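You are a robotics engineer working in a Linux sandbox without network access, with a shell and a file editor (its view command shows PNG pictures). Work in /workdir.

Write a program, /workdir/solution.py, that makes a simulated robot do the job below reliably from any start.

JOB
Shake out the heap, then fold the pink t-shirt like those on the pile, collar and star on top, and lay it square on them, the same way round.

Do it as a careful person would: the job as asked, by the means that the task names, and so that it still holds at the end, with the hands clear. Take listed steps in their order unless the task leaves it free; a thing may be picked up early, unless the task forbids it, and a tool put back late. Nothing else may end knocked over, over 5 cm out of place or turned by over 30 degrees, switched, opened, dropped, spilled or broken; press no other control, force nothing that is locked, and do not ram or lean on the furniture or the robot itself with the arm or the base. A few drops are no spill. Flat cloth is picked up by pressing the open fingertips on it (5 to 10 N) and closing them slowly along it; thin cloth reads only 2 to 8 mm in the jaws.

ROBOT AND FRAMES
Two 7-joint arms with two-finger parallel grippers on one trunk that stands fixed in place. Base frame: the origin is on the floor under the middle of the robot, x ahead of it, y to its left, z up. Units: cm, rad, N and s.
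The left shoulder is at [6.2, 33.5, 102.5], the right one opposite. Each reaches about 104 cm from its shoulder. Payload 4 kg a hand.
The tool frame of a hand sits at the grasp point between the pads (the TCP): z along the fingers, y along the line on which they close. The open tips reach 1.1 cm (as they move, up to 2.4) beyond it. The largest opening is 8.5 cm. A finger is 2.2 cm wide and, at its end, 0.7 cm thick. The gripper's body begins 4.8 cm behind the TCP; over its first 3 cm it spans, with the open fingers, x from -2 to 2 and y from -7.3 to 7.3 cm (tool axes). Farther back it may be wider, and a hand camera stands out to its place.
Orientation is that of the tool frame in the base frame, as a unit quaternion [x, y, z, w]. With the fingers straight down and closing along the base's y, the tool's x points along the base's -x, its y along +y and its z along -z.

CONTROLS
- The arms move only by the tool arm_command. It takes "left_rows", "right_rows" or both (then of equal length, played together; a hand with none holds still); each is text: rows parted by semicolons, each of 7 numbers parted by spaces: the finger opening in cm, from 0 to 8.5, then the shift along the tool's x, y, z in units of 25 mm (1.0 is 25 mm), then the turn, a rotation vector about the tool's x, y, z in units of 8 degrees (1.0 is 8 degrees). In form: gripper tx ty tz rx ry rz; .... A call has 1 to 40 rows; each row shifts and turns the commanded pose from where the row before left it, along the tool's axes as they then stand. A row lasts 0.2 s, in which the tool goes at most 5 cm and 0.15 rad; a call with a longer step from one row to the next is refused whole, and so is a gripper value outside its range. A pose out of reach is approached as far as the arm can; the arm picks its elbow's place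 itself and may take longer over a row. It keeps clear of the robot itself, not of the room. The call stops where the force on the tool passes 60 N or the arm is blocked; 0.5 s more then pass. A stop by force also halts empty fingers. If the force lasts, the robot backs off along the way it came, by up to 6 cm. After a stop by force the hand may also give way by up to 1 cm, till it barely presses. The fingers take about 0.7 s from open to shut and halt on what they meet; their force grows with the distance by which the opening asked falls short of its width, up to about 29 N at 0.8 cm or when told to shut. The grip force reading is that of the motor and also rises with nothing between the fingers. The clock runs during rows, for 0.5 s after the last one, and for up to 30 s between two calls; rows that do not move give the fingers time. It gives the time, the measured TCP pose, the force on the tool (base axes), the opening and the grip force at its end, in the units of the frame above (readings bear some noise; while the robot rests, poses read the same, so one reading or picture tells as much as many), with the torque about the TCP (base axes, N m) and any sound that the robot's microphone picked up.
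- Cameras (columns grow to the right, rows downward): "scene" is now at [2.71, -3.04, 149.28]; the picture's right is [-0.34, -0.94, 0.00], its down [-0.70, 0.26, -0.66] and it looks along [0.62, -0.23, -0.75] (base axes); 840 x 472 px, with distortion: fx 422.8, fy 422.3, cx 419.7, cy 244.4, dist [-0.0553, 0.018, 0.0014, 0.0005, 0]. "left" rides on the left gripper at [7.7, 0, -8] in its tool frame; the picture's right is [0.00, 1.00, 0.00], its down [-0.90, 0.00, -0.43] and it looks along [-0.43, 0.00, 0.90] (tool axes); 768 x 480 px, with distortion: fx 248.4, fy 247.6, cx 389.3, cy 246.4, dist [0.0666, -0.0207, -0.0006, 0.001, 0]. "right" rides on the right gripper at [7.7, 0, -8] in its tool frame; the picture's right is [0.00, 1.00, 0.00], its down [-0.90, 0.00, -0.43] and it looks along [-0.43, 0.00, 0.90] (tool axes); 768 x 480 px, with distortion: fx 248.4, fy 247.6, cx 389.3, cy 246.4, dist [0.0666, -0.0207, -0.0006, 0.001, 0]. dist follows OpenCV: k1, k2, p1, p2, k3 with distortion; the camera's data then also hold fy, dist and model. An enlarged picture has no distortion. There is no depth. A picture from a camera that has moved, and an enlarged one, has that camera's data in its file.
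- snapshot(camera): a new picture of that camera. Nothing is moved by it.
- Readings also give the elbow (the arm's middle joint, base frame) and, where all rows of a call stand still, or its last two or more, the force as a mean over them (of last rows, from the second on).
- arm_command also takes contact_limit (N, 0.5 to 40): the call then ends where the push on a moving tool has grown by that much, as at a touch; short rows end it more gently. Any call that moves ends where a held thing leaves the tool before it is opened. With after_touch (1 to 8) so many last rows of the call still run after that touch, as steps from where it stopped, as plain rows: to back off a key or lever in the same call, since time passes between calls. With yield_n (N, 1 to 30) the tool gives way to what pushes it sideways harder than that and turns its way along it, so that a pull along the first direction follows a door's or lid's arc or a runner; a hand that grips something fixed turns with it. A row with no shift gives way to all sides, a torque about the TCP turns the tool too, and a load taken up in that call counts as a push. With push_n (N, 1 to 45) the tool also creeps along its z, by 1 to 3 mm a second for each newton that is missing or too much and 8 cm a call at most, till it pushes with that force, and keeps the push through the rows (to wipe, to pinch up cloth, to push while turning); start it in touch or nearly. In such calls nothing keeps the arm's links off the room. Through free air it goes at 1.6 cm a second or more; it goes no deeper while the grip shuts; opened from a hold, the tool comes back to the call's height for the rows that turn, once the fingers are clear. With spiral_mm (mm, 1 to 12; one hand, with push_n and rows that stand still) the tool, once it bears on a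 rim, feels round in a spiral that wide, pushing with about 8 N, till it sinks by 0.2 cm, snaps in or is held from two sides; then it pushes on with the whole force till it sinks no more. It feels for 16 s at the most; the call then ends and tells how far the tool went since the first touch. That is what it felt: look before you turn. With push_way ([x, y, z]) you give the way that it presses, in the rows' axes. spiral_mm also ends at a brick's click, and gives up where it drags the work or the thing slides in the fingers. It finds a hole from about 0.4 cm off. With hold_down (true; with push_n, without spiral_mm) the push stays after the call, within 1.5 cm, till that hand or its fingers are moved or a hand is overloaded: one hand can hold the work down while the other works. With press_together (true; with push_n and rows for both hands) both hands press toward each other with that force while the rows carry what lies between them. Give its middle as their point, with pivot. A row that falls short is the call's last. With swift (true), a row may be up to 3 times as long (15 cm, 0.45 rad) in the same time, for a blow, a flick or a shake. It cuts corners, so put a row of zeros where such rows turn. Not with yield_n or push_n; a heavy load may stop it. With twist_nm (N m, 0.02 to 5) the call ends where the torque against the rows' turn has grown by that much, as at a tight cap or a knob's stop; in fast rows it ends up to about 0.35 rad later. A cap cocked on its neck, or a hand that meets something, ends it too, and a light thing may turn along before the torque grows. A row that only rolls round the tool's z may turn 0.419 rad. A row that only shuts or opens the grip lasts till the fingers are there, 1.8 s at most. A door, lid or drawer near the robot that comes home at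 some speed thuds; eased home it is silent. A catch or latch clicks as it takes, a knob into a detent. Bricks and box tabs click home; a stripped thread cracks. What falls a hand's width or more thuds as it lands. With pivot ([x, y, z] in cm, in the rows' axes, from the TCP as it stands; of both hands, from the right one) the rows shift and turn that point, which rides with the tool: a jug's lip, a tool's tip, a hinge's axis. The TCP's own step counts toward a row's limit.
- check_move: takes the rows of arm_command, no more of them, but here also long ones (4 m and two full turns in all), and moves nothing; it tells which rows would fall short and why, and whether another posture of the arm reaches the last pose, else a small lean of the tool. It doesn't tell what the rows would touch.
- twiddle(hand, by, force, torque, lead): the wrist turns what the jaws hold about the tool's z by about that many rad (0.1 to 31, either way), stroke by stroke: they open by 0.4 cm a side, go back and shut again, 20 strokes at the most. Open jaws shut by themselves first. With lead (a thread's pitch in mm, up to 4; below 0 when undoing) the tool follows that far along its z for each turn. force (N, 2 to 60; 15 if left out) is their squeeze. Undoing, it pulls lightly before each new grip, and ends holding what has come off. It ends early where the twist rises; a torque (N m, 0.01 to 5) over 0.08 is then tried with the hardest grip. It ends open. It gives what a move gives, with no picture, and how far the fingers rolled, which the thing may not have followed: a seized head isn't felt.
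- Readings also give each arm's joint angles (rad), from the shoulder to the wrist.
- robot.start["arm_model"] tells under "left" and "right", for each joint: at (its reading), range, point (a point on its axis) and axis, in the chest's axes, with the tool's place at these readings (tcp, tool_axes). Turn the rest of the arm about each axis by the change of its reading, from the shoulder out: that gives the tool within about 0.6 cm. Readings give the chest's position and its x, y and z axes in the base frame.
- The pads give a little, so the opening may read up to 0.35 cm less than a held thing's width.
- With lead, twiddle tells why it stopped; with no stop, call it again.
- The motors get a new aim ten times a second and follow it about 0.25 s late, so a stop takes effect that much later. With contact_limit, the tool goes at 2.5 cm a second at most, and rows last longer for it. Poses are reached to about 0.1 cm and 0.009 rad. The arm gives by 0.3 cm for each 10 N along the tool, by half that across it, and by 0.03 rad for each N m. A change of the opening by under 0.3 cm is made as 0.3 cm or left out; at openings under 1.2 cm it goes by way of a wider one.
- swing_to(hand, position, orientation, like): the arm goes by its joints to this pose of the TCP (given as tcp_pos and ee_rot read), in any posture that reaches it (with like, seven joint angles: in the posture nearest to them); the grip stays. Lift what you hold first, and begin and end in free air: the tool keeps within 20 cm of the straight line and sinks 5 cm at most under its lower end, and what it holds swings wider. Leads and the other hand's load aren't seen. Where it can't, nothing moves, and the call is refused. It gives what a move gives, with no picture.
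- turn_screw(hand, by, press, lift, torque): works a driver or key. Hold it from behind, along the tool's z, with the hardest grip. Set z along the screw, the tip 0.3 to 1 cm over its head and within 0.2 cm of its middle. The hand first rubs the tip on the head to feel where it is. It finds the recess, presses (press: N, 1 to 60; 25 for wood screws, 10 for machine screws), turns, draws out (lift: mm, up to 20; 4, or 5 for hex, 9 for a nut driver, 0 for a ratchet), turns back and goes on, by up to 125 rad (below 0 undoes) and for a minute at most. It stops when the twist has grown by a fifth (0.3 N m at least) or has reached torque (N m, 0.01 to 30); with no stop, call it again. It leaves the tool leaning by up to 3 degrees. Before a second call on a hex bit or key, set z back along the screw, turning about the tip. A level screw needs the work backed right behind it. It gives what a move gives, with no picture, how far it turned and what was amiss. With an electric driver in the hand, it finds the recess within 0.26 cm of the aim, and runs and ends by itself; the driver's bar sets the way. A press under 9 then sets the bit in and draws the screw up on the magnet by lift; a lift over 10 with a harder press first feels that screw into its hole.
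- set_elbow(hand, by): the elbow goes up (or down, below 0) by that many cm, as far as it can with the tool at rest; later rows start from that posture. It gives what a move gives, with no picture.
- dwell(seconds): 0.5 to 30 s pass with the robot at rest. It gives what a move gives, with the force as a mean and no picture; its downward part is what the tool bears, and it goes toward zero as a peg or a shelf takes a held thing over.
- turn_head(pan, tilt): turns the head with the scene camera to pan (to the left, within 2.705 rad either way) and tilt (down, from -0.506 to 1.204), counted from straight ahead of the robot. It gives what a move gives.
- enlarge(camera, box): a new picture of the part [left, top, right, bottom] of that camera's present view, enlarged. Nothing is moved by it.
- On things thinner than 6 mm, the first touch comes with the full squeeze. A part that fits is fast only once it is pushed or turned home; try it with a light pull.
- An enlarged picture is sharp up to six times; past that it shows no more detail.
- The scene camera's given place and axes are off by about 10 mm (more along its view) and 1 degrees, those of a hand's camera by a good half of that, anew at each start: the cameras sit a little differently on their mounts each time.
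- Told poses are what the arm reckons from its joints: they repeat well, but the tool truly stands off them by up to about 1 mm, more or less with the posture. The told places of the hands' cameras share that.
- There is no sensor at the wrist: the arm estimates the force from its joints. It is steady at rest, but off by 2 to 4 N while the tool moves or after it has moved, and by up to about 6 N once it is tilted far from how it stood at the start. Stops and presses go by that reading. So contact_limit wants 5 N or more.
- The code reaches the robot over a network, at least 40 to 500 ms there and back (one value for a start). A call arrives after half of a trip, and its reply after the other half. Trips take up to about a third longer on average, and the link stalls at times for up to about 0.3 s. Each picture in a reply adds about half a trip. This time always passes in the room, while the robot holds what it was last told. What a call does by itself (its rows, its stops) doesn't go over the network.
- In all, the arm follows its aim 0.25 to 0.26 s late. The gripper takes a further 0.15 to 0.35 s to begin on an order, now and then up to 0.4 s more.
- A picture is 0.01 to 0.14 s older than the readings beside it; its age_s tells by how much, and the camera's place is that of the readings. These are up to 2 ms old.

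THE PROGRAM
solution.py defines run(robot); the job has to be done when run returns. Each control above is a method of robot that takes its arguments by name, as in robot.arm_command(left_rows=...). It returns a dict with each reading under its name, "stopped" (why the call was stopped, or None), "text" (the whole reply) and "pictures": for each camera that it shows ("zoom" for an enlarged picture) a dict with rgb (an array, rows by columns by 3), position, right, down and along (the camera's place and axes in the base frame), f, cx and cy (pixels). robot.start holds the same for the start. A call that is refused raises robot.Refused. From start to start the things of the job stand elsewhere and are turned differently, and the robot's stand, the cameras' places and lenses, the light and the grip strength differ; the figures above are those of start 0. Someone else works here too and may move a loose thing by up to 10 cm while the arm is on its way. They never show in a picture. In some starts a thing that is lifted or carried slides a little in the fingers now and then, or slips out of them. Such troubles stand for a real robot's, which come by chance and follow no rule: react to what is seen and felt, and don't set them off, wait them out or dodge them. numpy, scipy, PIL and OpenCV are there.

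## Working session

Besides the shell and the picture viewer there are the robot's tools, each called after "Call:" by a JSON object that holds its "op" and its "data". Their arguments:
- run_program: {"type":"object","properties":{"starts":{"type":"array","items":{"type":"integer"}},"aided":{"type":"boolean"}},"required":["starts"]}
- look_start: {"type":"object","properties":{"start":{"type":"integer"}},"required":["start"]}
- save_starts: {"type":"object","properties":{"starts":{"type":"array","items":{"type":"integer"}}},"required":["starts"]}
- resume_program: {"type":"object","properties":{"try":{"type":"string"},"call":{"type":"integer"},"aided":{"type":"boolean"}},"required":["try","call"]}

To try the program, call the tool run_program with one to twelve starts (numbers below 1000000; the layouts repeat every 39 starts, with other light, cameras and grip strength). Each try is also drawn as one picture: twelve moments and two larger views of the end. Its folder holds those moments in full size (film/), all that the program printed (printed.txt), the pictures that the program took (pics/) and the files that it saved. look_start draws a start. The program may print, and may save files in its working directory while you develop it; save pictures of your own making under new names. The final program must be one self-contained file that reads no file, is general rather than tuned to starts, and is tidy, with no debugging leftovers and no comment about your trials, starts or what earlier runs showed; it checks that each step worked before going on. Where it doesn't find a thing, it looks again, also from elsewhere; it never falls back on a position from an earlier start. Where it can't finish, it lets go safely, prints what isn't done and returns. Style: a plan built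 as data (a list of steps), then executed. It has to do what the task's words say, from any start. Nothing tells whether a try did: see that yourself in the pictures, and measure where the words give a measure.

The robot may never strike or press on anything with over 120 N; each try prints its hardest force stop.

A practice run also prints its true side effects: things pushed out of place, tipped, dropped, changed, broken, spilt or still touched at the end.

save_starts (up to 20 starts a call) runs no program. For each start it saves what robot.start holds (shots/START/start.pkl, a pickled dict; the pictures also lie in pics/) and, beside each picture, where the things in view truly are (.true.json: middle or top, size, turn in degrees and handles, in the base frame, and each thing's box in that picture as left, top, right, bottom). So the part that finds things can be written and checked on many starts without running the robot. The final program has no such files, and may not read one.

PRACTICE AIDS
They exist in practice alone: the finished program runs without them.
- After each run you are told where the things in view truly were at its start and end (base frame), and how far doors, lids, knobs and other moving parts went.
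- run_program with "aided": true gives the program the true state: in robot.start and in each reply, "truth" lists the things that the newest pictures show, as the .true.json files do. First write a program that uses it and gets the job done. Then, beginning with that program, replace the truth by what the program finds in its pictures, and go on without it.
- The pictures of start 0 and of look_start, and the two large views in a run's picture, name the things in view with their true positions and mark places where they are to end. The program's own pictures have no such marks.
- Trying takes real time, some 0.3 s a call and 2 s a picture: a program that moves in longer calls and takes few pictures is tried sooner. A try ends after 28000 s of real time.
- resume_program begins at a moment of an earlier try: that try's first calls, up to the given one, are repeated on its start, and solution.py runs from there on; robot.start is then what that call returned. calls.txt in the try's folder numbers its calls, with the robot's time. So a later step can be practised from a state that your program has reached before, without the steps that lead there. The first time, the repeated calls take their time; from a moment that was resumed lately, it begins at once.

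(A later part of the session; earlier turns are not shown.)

```bash
cd /workdir; cat src/b_see.py
```

```text
# ---------------------------------------------------------------- pictures

CELL = 0.25
GRID = np.stack(np.meshgrid(np.arange(40, 100, CELL), np.arange(-60, 60, CELL), indexing="ij"), -1)


def axes(picture):
    return np.array([picture["right"], picture["down"], picture["along"]], float).T


def remounted(picture, error):
    """The picture with its camera shifted by error[:3] and turned by error[3:] hundredths of a radian."""
    right, down, along = (axes(picture) @ Rotation.from_rotvec(error[3:] / 100).as_matrix()).T
    return dict(picture, position=picture["position"] + axes(picture) @ error[:3], right=right, down=down, along=along)


def pixels(picture, points):
    local = (points - np.asarray(picture["position"])) @ axes(picture)
    depth = np.maximum(local[..., 2], 1e-3)
    x, y = local[..., 0] / depth, local[..., 1] / depth
    r2 = np.minimum(x * x + y * y, 4)
    k1, k2, p1, p2 = picture["dist"][:4]
    radial = 1 + k1 * r2 + k2 * r2 * r2
    column = picture["cx"] + picture["f"] * (x * radial + 2 * p1 * x * y + p2 * (r2 + 2 * x * x))
    row = picture["cy"] + picture["fy"] * (y * radial + p1 * (r2 + 2 * y * y) + 2 * p2 * x * y)
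    return np.where((r2 > 3.6)[..., None], -1e4, np.stack([column, row], -1)).astype(np.float32)


def sample(picture, points):
    """The colours that the picture shows at a grid of points in space; black where it doesn't see them."""
    return cv2.remap(picture["rgb"], pixels(picture, points), None, cv2.INTER_LINEAR)


def from_above(picture, z):
    return sample(picture, np.dstack([GRID, np.full(GRID.shape[:2], z)]))


def colours(rgb):
    """Masks of the shirts' pink and of the stars' cream."""
    hue, saturation, value = cv2.split(cv2.cvtColor(cv2.GaussianBlur(rgb, (0, 0), 1).astype(np.float32) / 255, cv2.COLOR_RGB2HSV))
    hue = wrap(hue)
    return ((hue > -55) & (hue < 6) & (saturation > 0.22) & (value > 0.12),
            (hue > 22) & (hue < 80) & (saturation > 0.08) & (saturation < 0.5) & (value > 0.3))


def morphed(mask, operation, radius):
    size = 2 * round(radius / CELL) + 1
    return cv2.morphologyEx(mask.astype(np.uint8), operation, cv2.getStructuringElement(cv2.MORPH_ELLIPSE, (size, size))) > 0


def blobs(mask, least):
    """The mask's connected parts of at least that area, the largest first."""
    labels, _ = ndimage.label(mask)
    areas = np.bincount(labels.ravel())[1:] * CELL ** 2
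    return [labels == index + 1 for index in np.argsort(-areas) if areas[index] >= least]


def area(mask):
    return mask.sum() * CELL ** 2


def mount_error(pictures):
    """How a hand's camera sits off its told place, from the points that its pictures have in common."""
    found = []
    for picture in pictures:
        grey = cv2.resize(cv2.cvtColor(from_above(picture, TABLE), cv2.COLOR_RGB2GRAY), None, fx=2, fy=2, interpolation=cv2.INTER_CUBIC)
        keys, looks = cv2.SIFT_create(1500, contrastThreshold=0.015).detectAndCompute(grey, cv2.erode(np.uint8(grey > 0), np.ones((9, 9))))
        spots = GRID[0, 0] + (np.array([key.pt[::-1] for key in keys]).reshape(-1, 2) - 0.5) / 2 * CELL
        found.append(((np.c_[spots, np.full(len(spots), TABLE)] - picture["position"]) @ axes(picture), looks))
    matches = []
    for i, j in itertools.combinations(range(len(pictures)), 2):
        if min(len(found[i][0]), len(found[j][0])) > 1:
            pairs = cv2.BFMatcher().knnMatch(found[i][1], found[j][1], k=2)
            pairs = [best for best, second in pairs if best.distance < 0.78 * second.distance]
            matches.append((i, j, found[i][0][[pair.queryIdx for pair in pairs]], found[j][0][[pair.trainIdx for pair in pairs]]))

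    def misses(error):
        """By how much the two rays of each match miss each other."""
        cameras = [remounted(picture, error) for picture in pictures]
        normals = [(np.cross(a @ axes(cameras[i]).T, b @ axes(cameras[j]).T), cameras[j]["position"] - cameras[i]["position"])
                   for i, j, a, b in matches]
        return np.concatenate([[]] + [normal @ base / (np.linalg.norm(normal, axis=1) + 1e-6) for normal, base in normals])

    def residuals(error, scale):
        miss = misses(error)[near] / scale
        return np.r_[np.sign(miss) * np.sqrt(np.log1p(miss ** 2)), error[:3] / 0.5, error[3:]]

    error = np.zeros(6)
    near = abs(misses(error)) < 3
    for scale in (1.0, 0.4, 0.15):
        error = optimize.least_squares(residuals, error, args=(scale,)).x
    log("mount", error, near.sum(), (abs(misses(error)) < 0.25).sum())  #D
    if (abs(misses(error)) < 0.25).sum() < 40:
        raise Trouble("the camera's pictures have too little in common")
    return error


def trace(corners, spacing):
    corners = np.array(corners, float)
    sides = [np.linspace(a, b, max(1, round(distance(a, b) / spacing)), endpoint=False) for a, b in zip(corners, corners[1:])]
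    return np.concatenate(sides + [corners[-1:]])


def patch(downs, acrosses):
    return np.array(list(itertools.product(downs, acrosses)), float)


# Parts of a flat t-shirt, as (down from the collar, across): a stretch of its outline, points that
# lie within it, and the misfit up to which an outline counts as showing that part.
Pattern = namedtuple("Pattern", "line body limit")
LENGTH, HALF_WIDTH, COLLAR_TIPS = 44.5, 15.3, 1.0
NECKLINE = [(4.6, -13.6), (0.3, -5.2), (1.4, -2), (1.4, 2), (0.3, 5.2), (4.6, 13.6)]
HEM = Pattern(trace([(30, -HALF_WIDTH), (LENGTH, -HALF_WIDTH), (LENGTH, HALF_WIDTH), (30, HALF_WIDTH)], 1.5),
              patch((27, 32, 37, 42), (-12, -6, 0, 6, 12)), 0.55)
SLEEVE = Pattern(trace([(5.5, -15), *NECKLINE[1:], (11.5, 24.7), (19.8, 19), (18.6, 15.5), (26, 15.5)], 1.2),
                 np.vstack([patch((7, 11), (-10, -5, 0, 5, 10)), patch((15, 19), (0, 6, 12))]), 0.5)
NECK = Pattern(trace(NECKLINE, 0.7), patch((8, 12), (-6, 0, 6)), 0.4)
TOPS = (SLEEVE, Pattern(SLEEVE.line * (1, -1), SLEEVE.body * (1, -1), SLEEVE.limit),
        Pattern(trace([(7.5, -18), *NECKLINE, (7.5, 18)], 1.0), patch((8, 12), (-12, -6, 0, 6, 12)), 0.36))


class Outline:
    """A piece of cloth as seen from above."""

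    def __init__(self, pink, cream=False):
        self.mask = ndimage.binary_fill_holes(pink)
        self.star = area(self.mask & ~pink & cream) > 0.7
        self.points = GRID[self.mask]
        self.depths = CELL * np.where(self.mask, ndimage.distance_transform_edt(self.mask) - 0.5,
                                      0.5 - ndimage.distance_transform_edt(~self.mask))
        contour = max(cv2.findContours(self.mask.astype(np.uint8), cv2.RETR_EXTERNAL, cv2.CHAIN_APPROX_NONE)[0], key=len)
        self.rim = GRID[contour[:, 0, 1], contour[:, 0, 0]]

    def depth(self, points):
        """How far the points lie within the outline."""
        cells = np.moveaxis((np.asarray(points) - GRID[0, 0]) / CELL, -1, 0)
        return ndimage.map_coordinates(self.depths, cells, order=1, mode="nearest")

    def edge(self, point, direction):
        """How far it is from the point to the outline, going in that direction."""
        steps = np.arange(0, 60, 0.1)
        return steps[np.argmax(self.depth(point + steps[:, None] * direction) < 0)]

    def misfits(self, pattern, trials):
        """The pattern's misfit, as a share of its limit, in each trial frame (x, y, angle in thirds)."""
        x, y, turn = np.atleast_2d(trials).T[..., None]
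        cos, sin = np.cos(np.radians(3 * turn)), np.sin(np.radians(3 * turn))
        line, body = (self.depth(np.stack([x + cos * a - sin * b, y + sin * a + cos * b], -1)) for a, b in (pattern.line.T, pattern.body.T))
        return (np.minimum(abs(line), 3).mean(1) + np.clip(1 - body, 0, 3).mean(1)) / pattern.limit

    def fit(self, pattern, frame):
        """The least misfit of the pattern near that frame, and the frame that has it."""
        start = np.r_[frame.origin, frame.angle / 3]
        best = optimize.minimize(lambda trial: self.misfits(pattern, trial)[0], start, method="Nelder-Mead",
                                 options=dict(initial_simplex=start + np.eye(4, 3), xatol=0.05, fatol=0.004))
        return best.fun, Frame(best.x[:2], wrap(3 * best.x[2]))

    def matches(self, pattern, about=None):
        """The best fits of the pattern all round the outline: turned every way, or about as given."""
        angles = np.arange(0, 360, 6.0) if about is None else about + np.arange(-18, 19, 6.0)
        anchors = np.array([Frame(0, angle).place(pattern.line[len(pattern.line) // 2]) for angle in angles])
        trials = np.concatenate([np.c_[point - anchors, angles / 3] for point in self.rim[::5]])
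        starts = []
        for trial in trials[np.argsort(self.misfits(pattern, trials))[:40]]:
            if all(distance(trial, start) > 5 for start in starts):
                starts.append(trial)
        return sorted((self.fit(pattern, Frame(start[:2], 3 * start[2])) for start in starts[:3]), key=lambda fit: fit[0])

    def box(self):
        """The rectangle that its sides follow: a frame in the middle that runs away from the robot, length and width."""
        slope_x, slope_y = np.gradient(ndimage.gaussian_filter(self.mask.astype(float), 1 / CELL))
        slopes = slope_x + 1j * slope_y
        frame = Frame(self.points.mean(0), np.degrees(np.angle((slopes ** 4).sum())) / 4)
        half = np.percentile(abs(frame.measure(self.points)), 95, axis=0)
        shares = np.linspace(-0.7, 0.7, 9)
        far, near = (np.median([self.edge(frame.place((0, share * half[1])), sign * frame.along) for share in shares]) for sign in (1, -1))
        left, right = (np.median([self.edge(frame.place((share * half[0], 0)), sign * frame.across) for share in shares]) for sign in (1, -1))
        return Frame(frame.place(((far - near) / 2, (left - right) / 2)), frame.angle), far + near, left + right

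    def near(self, point, depth=1.3):
        """The place nearest to the point where the fingers can press the cloth on the table."""
        places = self.points[(self.depths[self.mask] >= depth) & (self.points[:, 0] > FRONT + 2)]
        if not len(places):
            raise Trouble("no part of the shirt lies on the table")
        return places[np.argmin(distance(places, point))]

    def corner(self, point, inward):
        """The place to pinch the corner that lies about at the point."""
        close = distance(self.rim, point) < distance(self.rim, point).min() + 4
        return self.near(self.rim[close][np.argmin(self.rim[close] @ inward)] + 2.0 * inward, 1.0)

    def straight(self, first, second):
        """Whether an edge of the cloth runs along the line between two pinching places."""
        return abs(self.depth(np.linspace(first, second, 15)) - 1.2).max() < 1.5

    def tips(self):
        """The outline's corners, the sharpest first, each as a place to pinch it and the way into the cloth."""
        cover = np.array([(distance(self.points, point) < 4.5).sum() for point in self.rim[::2]]) * CELL ** 2 / (np.pi * 4.5 ** 2)
        corners = []
        for index in np.argsort(cover):
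            point = self.rim[::2][index]
            if (cover[index] < 0.38 or len(corners) < 2) and all(distance(point, other) > 6 for other in corners):
                corners.append(point)
        inwards = [unit(self.points[distance(self.points, point) < 5].mean(0) - point) for point in corners]
        return [(self.near(point + 2.2 * inward, 0.8), inward) for point, inward in zip(corners, inwards)]


# The frame has its origin in the middle of the top shirt and runs towards the collar.
Pile = namedtuple("Pile", "frame length width top star rim")


def starred_blob(picture, z):
    """The squarest pink thing on the table with a star on it, and that star, as masks; or None."""
    pink, _ = colours(from_above(picture, z))
    found = []
    for blob in blobs(pink & (GRID[..., 0] < MIRROR[0][0] + 2), 250):
        whole = ndimage.binary_fill_holes(blob)
        squareness = area(whole) / np.prod(cv2.minAreaRect(np.float32(GRID[whole]))[1])
        stars = blobs(whole & ~blob, 20)
        if stars and squareness > 0.76:
            found.append((squareness, whole, stars[0]))
    return max(found, key=lambda thing: thing[0])[1:] if found else None


def find_pile(beside, above):
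    """The pile in two pictures, or None. Its top is at the height where they agree on the place of its star."""
    heights = TABLE + 2, TABLE + 6
    views = [starred_blob(picture, z) for z in heights for picture in (beside, above)]
    if not all(views):
        return None
    stars = [GRID[star].mean(0) for _, star in views]
    low, high = stars[0] - stars[1], stars[2] - stars[3]
    top = heights[0] + (heights[1] - heights[0]) * (low @ (low - high)) / ((low - high) @ (low - high))
    found = starred_blob(above, top - 1)
    if not found:
        return None
    outline, star = Outline(found[0]), GRID[found[1]].mean(0)
    frame, length, width = outline.box()
    log("pile", frame.origin, frame.angle, length, width, top, "star", frame.measure(star), area(found[1]))  #D
    return Pile(frame, length, width, top, star, outline.rim)


def pile_corners(pile, margin=0.0):
    return pile.frame.place(patch((-1, 1), (-1, 1)) * (pile.length / 2 + margin, pile.width / 2 + margin))


def stacked_neatly(before, after, margin):
    """Whether the pile has grown by a shirt that lies like the one below it, with nothing sticking out."""
    edges = abs(before.frame.measure(pile_corners(after)) - before.frame.measure(pile_corners(before))).max()
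    size = max(abs(after.length - before.length), abs(after.width - before.width))
    along, across = after.frame.measure(after.rim).T
    sticks_out = max(abs(across).max() - after.width / 2, -along.min() - after.length / 2, along.max() - after.length / 2 - COLLAR_TIPS)
    star = abs(before.frame.measure(after.star) - before.frame.measure(before.star))
    log("NEAT? rise", after.top - before.top, "edges", edges, "size", after.length - before.length, after.width - before.width, "sticks", sticks_out, "star", before.frame.measure(after.star) - before.frame.measure(before.star), "centre", before.frame.measure(after.frame.origin), "turn", after.frame.angle - before.frame.angle)  #D
    rise = after.top - before.top
    return rise > 1.0 and max(rise - 4.7, edges - 2.3, size - 2.3, sticks_out - 1.4, star[0] - 5.5, star[1] - 2.2) < -margin


def pile_shadow(pile, picture):
    """What the pile covers of the table in a picture, as a mask."""
    corners = pile_corners(pile, 1.0)
    eye = np.asarray(picture["position"])
    cast = eye[:2] + (corners - eye[:2]) * (eye[2] - TABLE) / (eye[2] - pile.top)
    cells = np.int32(np.rint((np.vstack([corners, cast]) - GRID[0, 0]) / CELL))[:, ::-1]
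    return cv2.fillConvexPoly(np.zeros(GRID.shape[:2], np.uint8), cv2.convexHull(np.ascontiguousarray(cells)), 1) > 0


def find_shirt(picture, pile, height=0.5):
    """The outline of the loose shirt, or None."""
    pink, cream = colours(from_above(picture, TABLE + height))
    x, y = GRID[..., 0], GRID[..., 1]
    pink &= ~pile_shadow(pile, picture) & (x < BACK + 2)
    pink &= ~((x > EXTRACTOR[0][0]) & (y < EXTRACTOR[1][1])) & ~((x > MIRROR[0][0]) & (y > MIRROR[0][1]))
    found = blobs(morphed(pink, cv2.MORPH_OPEN, 0.3), 100)
    return Outline(found[0], cream) if found else None


def hanging(picture, tips):
    """How far the cloth hangs below the finger tips (a list of points), and whether its star shows."""
    x, y, z = np.mean(tips, axis=0)
    half = np.ptp(np.array(tips)[:, 1]) / 2 + (3 if len(tips) == 2 else 12)
    ys, zs = np.meshgrid(np.arange(y - half, y + half, CELL), np.arange(z + 3, TABLE - 5, -CELL))
    pink, cream = colours(sample(picture, np.dstack([np.full_like(ys, x), ys, zs])))
    found = blobs(morphed(pink, cv2.MORPH_OPEN, 0.75), 60)
    if not found:
        return 0.0, False
    flanked = np.maximum.accumulate(found[0], axis=1) & np.maximum.accumulate(found[0][:, ::-1], axis=1)[:, ::-1]
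    top = np.argmax(found[0][:, abs(ys[0] - y) < 8].mean(axis=1) > 0.5)
    star = flanked & cream & (abs(ys - y) < 8) & (zs < zs[top, 0]) & (zs > zs[found[0]].min() + 4)
    return z - zs[found[0]].min(), bool(blobs(morphed(star, cv2.MORPH_OPEN, 0.75), 8))
```

```bash
cd /workdir; sed -n 1,370p src/c_job.py
```

```text
# ---------------------------------------------------------------- the job

# The jaws start round xy + slide with that gap and meet at xy, with their lowest corner at z.
Pinch = namedtuple("Pinch", "xy rot gap slide z")
HOVER = TABLE + 10
HANG_X = 64.0
HEM_X = BACK - 1.3
# How far within an edge the outer and the inner finger start and where they meet, and the hand's tilt.
Bite = namedtuple("Bite", "outer inner meet tilt")
SIDE_BITES = (Bite(-1.4, 2.3, 2.3, 2), Bite(0.8, 4.5, 4.5, 0))
HEM_BITES = {"left": (Bite(-0.6, 3.4, 3.1, 1), Bite(0.4, 4.2, 3.1, 0)), "right": (Bite(0.4, 4.2, 2.3, 0), Bite(1.1, 4.9, 3.0, 0))}
FOLD_BITE = 3.8
TIME_ALLOWED = 1000.0
# The way of the hem over the fold: share of the way, height, pitch and tilt of the hands, and how far they spread.
# They come together as the hem swings over and part as it lands, which keeps its corners tucked in.
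HEM_PATH = ((0, 1.8, 5, 50, 0.4), (0.03, 3.8, 20, 50, 0.4), (0.12, 7, 50, 50, 0.3), (0.3, 12.5, 80, 52, 0.3), (0.5, 15.5, 100, 55, -0.5),
            (0.7, 13.5, 125, 60, -2), (0.85, 8.5, 138, 60, -2.4), (0.92, 6.2, 141, 58, -0.4), (0.98, 4, 143, 55, 1.3), (1, 2.6, 143, 50, 2.2))
EASY_POSTURE = {"left": [0.3, 0.45, 0.0, 1.2, 0.0, 1.5, 0.5], "right": [0.0, 0.4, 0.0, 1.25, 0.0, 1.5, 0.7]}
CORNER_FOLD, FOLD_GRIP, FOLD_ROUND = 6.0, 6.0, 2.8
HIGHEST_COST = 9.0


def centred_pinch(xy, heading, lean, z=TABLE):
    """Both fingers press on the cloth and gather it."""
    lowest_edge = 1.1 * np.cos(np.radians(lean)) * np.clip(lean / 10, -1, 1)
    return Pinch(xy + lowest_edge * way(heading), facing(heading, lean), 4.0, np.zeros(2), z)


def edge_pinch(edge, outward, rot, bite, z):
    """The inner finger holds the cloth down while the outer one brings the edge in."""
    return Pinch(edge - bite.meet * outward, rot, bite.inner - bite.outer, (bite.meet - (bite.inner + bite.outer) / 2) * outward, z)


def opened(pinch, height=0.0):
    return tips_at(pinch.xy + pinch.slide, pinch.z + height, pinch.rot, pinch.gap)


def arc(count):
    """For a turn of half a circle: the share of the way gone, the share of the height, and the angle."""
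    return [((1 - np.cos(angle)) / 2, np.sin(angle), angle) for angle in np.linspace(0, np.pi, count + 1)[1:]]


class Job:
    def __init__(self, robot):
        self.arms = Arms(robot)
        self.errors = {}  # hand -> how its camera sits off its told place
        self.pile = None
        self.seen = None  # the newest picture of the table from above
        self.shirt = None  # the shirt's outline in it
        self.frame = None  # from the collar to the hem of the spread shirt
        self.laid = None  # the angle from collar to hem at which it was last laid down, if known
        self.let_go_at = []
        self.misses = 0  # pinches in a row that caught nothing
        self.holds = []  # how the shirt was held up so far
        self.stacked = False
        self.margin = 0.4  # by how much the first fold has to be neater than needed, as it can still be done again
        self.chance = np.random.default_rng(0)

    def attempt(self, action):
        """Carries the action out; after a mishap, lets go of the shirt and looks at it anew."""
        for _ in range(4):
            try:
                return action(self)
            except (Trouble, self.arms.robot.Refused) as trouble:
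                print("Setback:", trouble)
                log("TROUBLE", trouble); self.peek()  #D
                action = Job.let_go

    # ------------------------------------------------------------ places

    @property
    def pile_edge(self):
        return pile_corners(self.pile)[:, 1].min() - 0.5

    @property
    def middle(self):
        """The y at which the spread shirt has room on both sides."""
        return np.clip((EXTRACTOR[1][1] + self.pile_edge) / 2, EXTRACTOR[1][1] + 24, EXTRACTOR[1][1] + 26.5)

    @property
    def lane(self):
        """The line on which the shirt is spread; it slants where a sleeve would come too close to the pile."""
        angle = np.clip(1.5 * (self.middle + 23.5 - self.pile_edge), 0, 8)
        return Frame(np.array([HEM_X - angle / 4, self.middle]) - HEM_X * way(angle), angle)

    @property
    def fold(self):
        """How far from the middle line the sides are folded."""
        return self.pile.width / 2 - 0.7

    def parked(self, hand):
        return tips_at((50, -5 + 40 * SIDE[hand]), TABLE + 33, facing(-20 * SIDE[hand], 20), 8.5)

    def rising(self):
        """Legs that take low hands straight up."""
        low = {hand: pose for hand, pose in self.arms.told.items() if pose.pos[2] < HOVER + 3}
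        return [Leg({hand: raised(pose, HOVER + 6 - pose.pos[2]) for hand, pose in low.items()}, FAST)] if low else []

    def going(self, goals, first=()):
        """The first legs, then legs that take the hands to the goals."""
        start = dict(self.arms.told)
        for leg in first:
            start.update(leg.poses)
        return [*first, *self.arms.route(start, goals)]

    # ------------------------------------------------------------ looking

    def picture(self, hand="left"):
        return remounted(self.arms.look(hand), self.errors[hand])

    def view(self, pose, first=()):
        self.arms.move(self.going({"left": pose, "right": self.parked("right")}, first) + [Leg({}, FAST)])
        return self.picture()

    def survey(self, first=()):
        """Plays the first legs, then looks for the shirt from above; if need be, from other places."""
        self.shirt = None
        for spot, heading in (((58, -4), -15), ((56, -12), -40), ((54, 22), 0)):
            self.seen = self.view(tips_at(spot, TABLE + 38, facing(heading, 25), 8.5), first)
            self.follow_pile()
            if self.outline(0.5):
                log("SURVEY", area(self.shirt.mask), self.shirt.points.min(0), self.shirt.points.max(0))  #D
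                return
            first = ()

    def follow_pile(self):
        """Measures the pile anew if the survey shows that it has been moved."""
        found = starred_blob(self.seen, self.pile.top)
        if found and 2 < distance(GRID[found[1]].mean(0), self.pile.star) < 14:
            log("PILE MOVED")  #D
            pile = self.measure_pile()
            if pile and abs(pile.top - self.pile.top) < 1:
                self.pile = pile

    def outline(self, height):
        """Takes the shirt's outline from the newest survey, with its edges that high over the table."""
        self.shirt = find_shirt(self.seen, self.pile, height)
        return self.shirt

    def look_round(self):
        """Sets the hands' cameras right, and finds the pile and the heap."""
        self.arms.call("turn_head", pan=-0.1, tilt=0.72)
        pictures = {hand: [self.arms.look(hand)] for hand in HANDS}
        for hand in HANDS[::-1]:
            self.arms.swing(hand, tips_at((52, -9 + 29 * SIDE[hand]), TABLE + 31, facing(-45 * SIDE[hand], 0), 8.5), EASY_POSTURE[hand])
        tour = (((56, 18, 0, 15), (56, -14, 0, 15)), ((56, 34, 15, 15), (58, 2, 40, 25)), ((58, -2, -15, 25), (52, -36, 20, 20)))
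        for stops in (None, *tour):
            if stops:
                self.arms.move([Leg({hand: tips_at((x, y), TABLE + 31, facing(heading, lean), 8.5)
                                     for hand, (x, y, heading, lean) in zip(HANDS, stops)}, FAST), Leg({}, FAST)])
            for hand in HANDS:
                pictures[hand].append(self.arms.look(hand))
        self.errors = {hand: mount_error(pictures[hand]) for hand in HANDS}
        views = [remounted(picture, self.errors["left"]) for picture in pictures["left"]]
        self.pile = find_pile(views[2], views[3]) or find_pile(views[4], views[2])
        if not self.pile:
            raise Trouble("the pile is not in view")
        self.survey()

    def measure_pile(self, first=()):
        """Plays the first legs, then measures the pile as it now is; None if no star shows on it."""
        return find_pile(*(self.view(tips_at(self.pile.frame.origin - (3, aside), self.pile.top + 27, facing(0, 15), 8.5), legs)
                           for aside, legs in ((14, first), (0, ()))))

    def peek(self):  #D
        self.arms.call("enlarge", camera="scene", box=[130, 170, 570, 440])  #D

    def tips(self, hand):
        pose = self.arms.told[hand]
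        return pose.pos + pose.rot.apply([0, 0, 2.4])

    def hang(self):
        length, star = hanging(self.arms.look("scene"), [self.tips(hand) for hand in self.arms.holding()])
        log("HANG", length, star)  #D
        return length, star

    # ------------------------------------------------------------ pinching and letting go

    def pinch_choices(self, hand, xy, heading):
        """Pinches at xy that the arm can make, each with its cost; the best face along the heading."""
        outward, corners = bearing(xy - shoulder(hand)[:2]), pile_corners(self.pile)
        boxes = (EXTRACTOR, MIRROR, SUNDRIES, (np.r_[corners.min(0), TABLE], np.r_[corners.max(0), self.pile.top]))
        choices = []
        for turn in range(-135, 136, 15):
            for lean in (10, 0, -10, -20, -30, 20, 30, 35, 40, 45, 50, 55, 60):
                pinch = centred_pinch(xy, outward + turn, lean)
                pose = opened(pinch)
                if in_reach(hand, pose) and in_reach(hand, opened(pinch, HOVER - TABLE)) and not across_chest(hand, pose):
                    body = balls(hand, pose)
                    room = gap_to_boxes(body, boxes)
                    if room > 0.4 and abs(outward + turn) < 115:
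                        askew = abs(outward + turn - heading)
                        choices.append(((askew / 55) ** 2 + (max(abs(lean) - 15, 0) / 25) ** 2 + abs(turn) / 200 + 2 * max(1.5 - room, 0), pinch, body))
                    if lean >= 20:
                        break
        return choices

    def pair_pinches(self, points):
        """Shares two places out between the hands, with the arms clear of each other and the cloth not to be twisted."""
        near, far = sorted(points, key=lambda point: point[0])
        crosswise = abs(far[1] - near[1]) > 0.5 * (far[0] - near[0])
        left_is_far = far[1] > near[1] if crosswise else far[1] + near[1] > -16
        left, right = (far, near) if left_is_far else (near, far)
        heading = wrap(bearing(left - right) - 90)
        lefts, rights = (sorted(self.pinch_choices(hand, xy, heading - 5 * SIDE[hand]), key=lambda choice: choice[0])[:30]
                         for hand, xy in zip(HANDS, (left, right)))
        pairs = [(a[0] + b[0] + max(8 - gap_between(a[2], b[2]), 0) ** 2 / 3, a[1], b[1]) for a in lefts for b in rights]
        cost, *pinches = min(pairs, key=lambda pair: pair[0], default=(np.inf, None, None))
        return cost, dict(zip(HANDS, pinches))

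    def pinch(self, pinches, waiting=None):
        """Presses the open fingers on the cloth and closes them; a hand that is not needed waits in the given pose, or aside."""
        log("PINCH", {h: (np.round(p.xy, 1).tolist(), np.round(p.rot.apply([0, 0, 1]), 2).tolist(), round(bearing(p.rot.apply([1, 0, 0])))) for h, p in pinches.items()})  #D
        legs = self.going({hand: opened(pinches[hand], HOVER - TABLE) if hand in pinches else waiting or self.parked(hand) for hand in HANDS})
        legs += [Leg({hand: opened(pinch, height) for hand, pinch in pinches.items()}, FAST) for height in (3.5, 1.3, 0.4, -0.05)]
        widest = max(pinch.gap for pinch in pinches.values())
        gaps = np.r_[np.linspace(widest, 1.3, round(widest / 0.9)), 0, 0, 0]
        for index, (before, gap) in enumerate(zip(gaps, gaps[1:])):
            slid, rub = max(1 - before / widest, 0.05), 0.12 * (index in (0, 2))
            legs.append(Leg({hand: tips_at(pinch.xy + (1 - slid) * pinch.slide + rub * pinch.rot.apply([1, 0, 0])[:2], pinch.z - 0.05, pinch.rot, gap)
                             for hand, pinch in pinches.items()}, FAST))
        self.arms.move(legs)
        if max(self.arms.reading[hand + "_finger_gap"] for hand in pinches) > 1.0:
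            self.arms.call("dwell", seconds=0.5)
        self.misses += 1
        self.check_hold(pinches)
        self.misses = 0

    def check_hold(self, hands):
        if set(hands) - set(self.arms.holding()):
            raise Trouble("a hand has no cloth in it")

    def releasing(self, poses, sweeps=None, gap=3.5):
        """Legs that open the hands where they are, stroke the cloth by the sweeps, and rise."""
        self.let_go_at = [(pose.pos + pose.rot.apply([0, 0, 2.4]))[:2] for pose in poses.values()]
        spread = {hand: raised(pose, gap / 2 * abs(pose.rot.apply([0, 1, 0])[2]) + 0.15)._replace(gap=gap) for hand, pose in poses.items()}
        legs = [Leg({}, FAST), Leg(spread, FAST), Leg({}, FAST), Leg({}, FAST), Leg({}, FAST)]
        if sweeps:
            spread = {hand: pose._replace(pos=pose.pos + np.r_[sweeps[hand], 0.3]) for hand, pose in spread.items()}
            legs.append(Leg(spread, 1.5))
        low = {hand: pose for hand, pose in spread.items() if pose.pos[2] < HOVER + 15}
        return legs + [Leg({hand: raised(pose, height) for hand, pose in low.items()}, FAST) for height in (2.5, 11)]

    def lay(self, legs, sweeps=None):
        """Plays the legs, lets go at their end and looks at the shirt."""
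        ends = {}
        for leg in legs:
            ends.update(leg.poses)
        self.survey(legs + self.releasing(ends, sweeps))

    def let_go(self):
        """Lays down whatever the hands hold, opens them and looks at the shirt."""
        if not self.pile:
            return
        holding = self.arms.holding()
        low = all(self.tips(hand)[2] < TABLE + 8 and self.tips(hand)[0] > FRONT for hand in holding)
        if len(holding) == 1 and not low:
            return self.shake_and_trail(holding[0])
        if holding and not low:
            return self.lay_backwards(max(distance(*(self.tips(hand) for hand in HANDS)), 14), 30)
        shut = {hand: pose for hand, pose in self.arms.told.items() if pose.gap < 2}
        self.survey(self.releasing(shut) if shut else self.rising())

    # ------------------------------------------------------------ shaking out and spreading

    def shake_and_trail(self, hand):
        """Shakes the shirt from one hand, and trails it out along the table."""
        other, start = OTHER[hand], self.pile_edge - 9

        def at(y, height, lean=35):
            return Leg({hand: carrying(hand, (62, y), TABLE + height, -25 * SIDE[hand], lean)}, FAST)

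        aside = tips_at((46, -5 + 46 * SIDE[other]), TABLE + 33, facing(-20 * SIDE[other], 20), 8.5)
        free = {other: raised(self.arms.told[other], max(HOVER + 2 - self.arms.told[other].pos[2], 0))._replace(gap=4.0)}
        lift = max(TABLE + 14 - self.tips(hand)[2], 0)
        legs = [Leg({hand: raised(self.arms.told[hand], lift / 4)}, FAST), Leg({hand: raised(self.arms.told[hand], lift), **free}, FAST)]
        legs.append(Leg({**at(-8, 50).poses, other: aside}, FAST))
        self.arms.move(legs + [at(-8, height) for height in (38, 50, 38, 50)] + [Leg({}, FAST)] * 2)
        self.check_hold([hand])
        self.holds.append("one hand")
        self.laid = None
        length = np.clip(self.hang()[0], 24, 48)
        end = max(start - length, -40 if hand == "right" else -28)
        stops = ((start, length + 1, 35), (start - 1, length - 3, 35), ((start + end) / 2, length / 2 - 3, 15), (end + 3, 3, 5), (end, 0.6, 5))
        self.lay([at(*stop)._replace(pace=8.0) for stop in stops])

    def shake_out(self):
        """Lifts the heap by its top and shakes it; then again by the corner that hung lowest."""
        if not self.on_table():
            return self.fetch()
        if self.holds:
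            return self.shake_by_corner()
        heap = self.outline(4.0)
        self.pinch({"right": centred_pinch(heap.near(heap.points.mean(0) + self.chance.uniform(-1, 1, 2)), 20, 0, TABLE + 2.8)})
        self.shake_and_trail("right")

    def shaken_out(self):
        return len(self.holds) >= 2

    def on_table(self):
        """Whether the shirt was seen, and not in the air in front of the table."""
        return self.outline(0.5) and self.shirt.points[:, 0].min() > FRONT - 8

    def fetch(self):
        """Looks again for a shirt that was not seen on the table, and takes it off the pile if it lies there."""
        self.survey()
        if self.shirt and not self.on_table():
            raise Trouble("the shirt has caught on a hand, or is off the table")
        if not self.shirt:
            pile = self.measure_pile()
            if pile and pile.top < self.pile.top + 1:
                raise Trouble("the shirt is not in view")
            self.pinch({"left": centred_pinch(self.pile.frame.origin - (3, 0), 0, 0, self.pile.top + 0.8)})
            self.shake_and_trail("left")

    def shake_by_corner(self):
        """Lifts the shirt by the corner farthest from where it was held, and shakes it."""
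        held = self.let_go_at or [self.shirt.points.mean(0)]
        places = [*self.shirt.tips(), (self.shirt.near(self.shirt.points.mean(0)), way(0))]
        choices = [(cost - distance(xy, held).min() / 5 + 2 * (hand == "left") + self.chance.uniform(0, 0.5), hand, pinch) for xy, inward in places
                   for hand in HANDS for cost, pinch, _ in self.pinch_choices(hand, xy, wrap(2 * bearing(inward)) / 2)]
        if not choices:
            raise Trouble("the shirt is out of reach")
        _, hand, pinch = min(choices, key=lambda choice: choice[0])
        self.pinch({hand: pinch})
        self.shake_and_trail(hand)

    def abreast(self, span, x, height, lean, pace=FAST, lane=None):
        """A leg to where the hands hold the shirt side by side."""
        leftmost = MIRROR[0][1] - 8.5 if lane else min(MIRROR[0][1] - 9.5, self.pile_edge - 5)
        lane = lane or Frame(np.array([0, self.middle]), 0)
        aside = max(lane.place((x, span / 2))[1] - leftmost, 0)
        for lean in range(lean, 80, 2):
            poses = {hand: tips_at(lane.place((x, SIDE[hand] * span / 2 - aside)), TABLE + height, facing(lane.angle - 15 * SIDE[hand], lean))
                     for hand in HANDS}
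            if all(in_reach(hand, pose) for hand, pose in poses.items()):
                break
        return Leg(poses, pace)

    def hold_up(self, pinches, slack, widest, height):
        """Lifts the shirt with both hands, draws it taut and shakes it. Gives its span, its length and whether the star shows."""
        self.pinch(pinches)
        self.laid = None
        lifts = [Leg({hand: raised(self.arms.told[hand], lift) for hand in HANDS}, FAST) for lift in (3, 12)]
        self.arms.move(lifts + [self.abreast(slack, HANG_X, height, 25, 10.0)] + [Leg({}, FAST)])
        self.check_hold(HANDS)
        self.arms.play([self.abreast(widest, HANG_X, height, 25, 1.0)], contact_limit=5)
        span = self.tips("left")[1] - self.tips("right")[1] - 1.0
        log("SPAN", span)  #D
        shake = [self.abreast(span - 1, HANG_X, height + step, 25) for step in (-8, 3, -8)]
        self.arms.move(shake + [self.abreast(span, HANG_X, height, 25)] + [Leg({}, FAST)] * 2)
        self.check_hold(HANDS)
        return span, *self.hang()

    def lay_backwards(self, span, length, lane=None):
        """Lays the hanging shirt down towards the robot."""
        near = FRONT + (4.5 if length > 33 else 8)
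        far = min(BACK - 3, near + length + 7)
        stops = ((far, length + 2, 25), (far, length, 25), (far - 3, length - 3.5, 25), ((far + near) / 2, length / 2 - 2, 25), (near + 1.5, 2, 5), (near, 0.4, 5))
        self.lay([self.abreast(span, *stop, BRISK, lane) for stop in stops])

    def lay_forwards(self, span):
        """Lowers the shirt in front of the table and draws it over the edge, so that it comes to lie smooth."""
        stops = ((FRONT - 7, 45, 10), (FRONT - 7, 16, 0), (FRONT + 5, 9, 0), (HEM_X - 10, 3, 10), (HEM_X - 2.5, 1, 20), (HEM_X - 2, 0.3, 20))
        self.lay([self.abreast(span, *stop, BRISK + 1, self.lane) for stop in stops])

    def lay_sideways(self, span, length, by_hem):
        """Lays the shirt down a quarter turned, with the hem to the left, so that the hands can change sides."""
        left_end = min(self.pile_edge - 7, 8.0)
        start, end = (-20.0, left_end) if by_hem else (left_end, -20.0)
```

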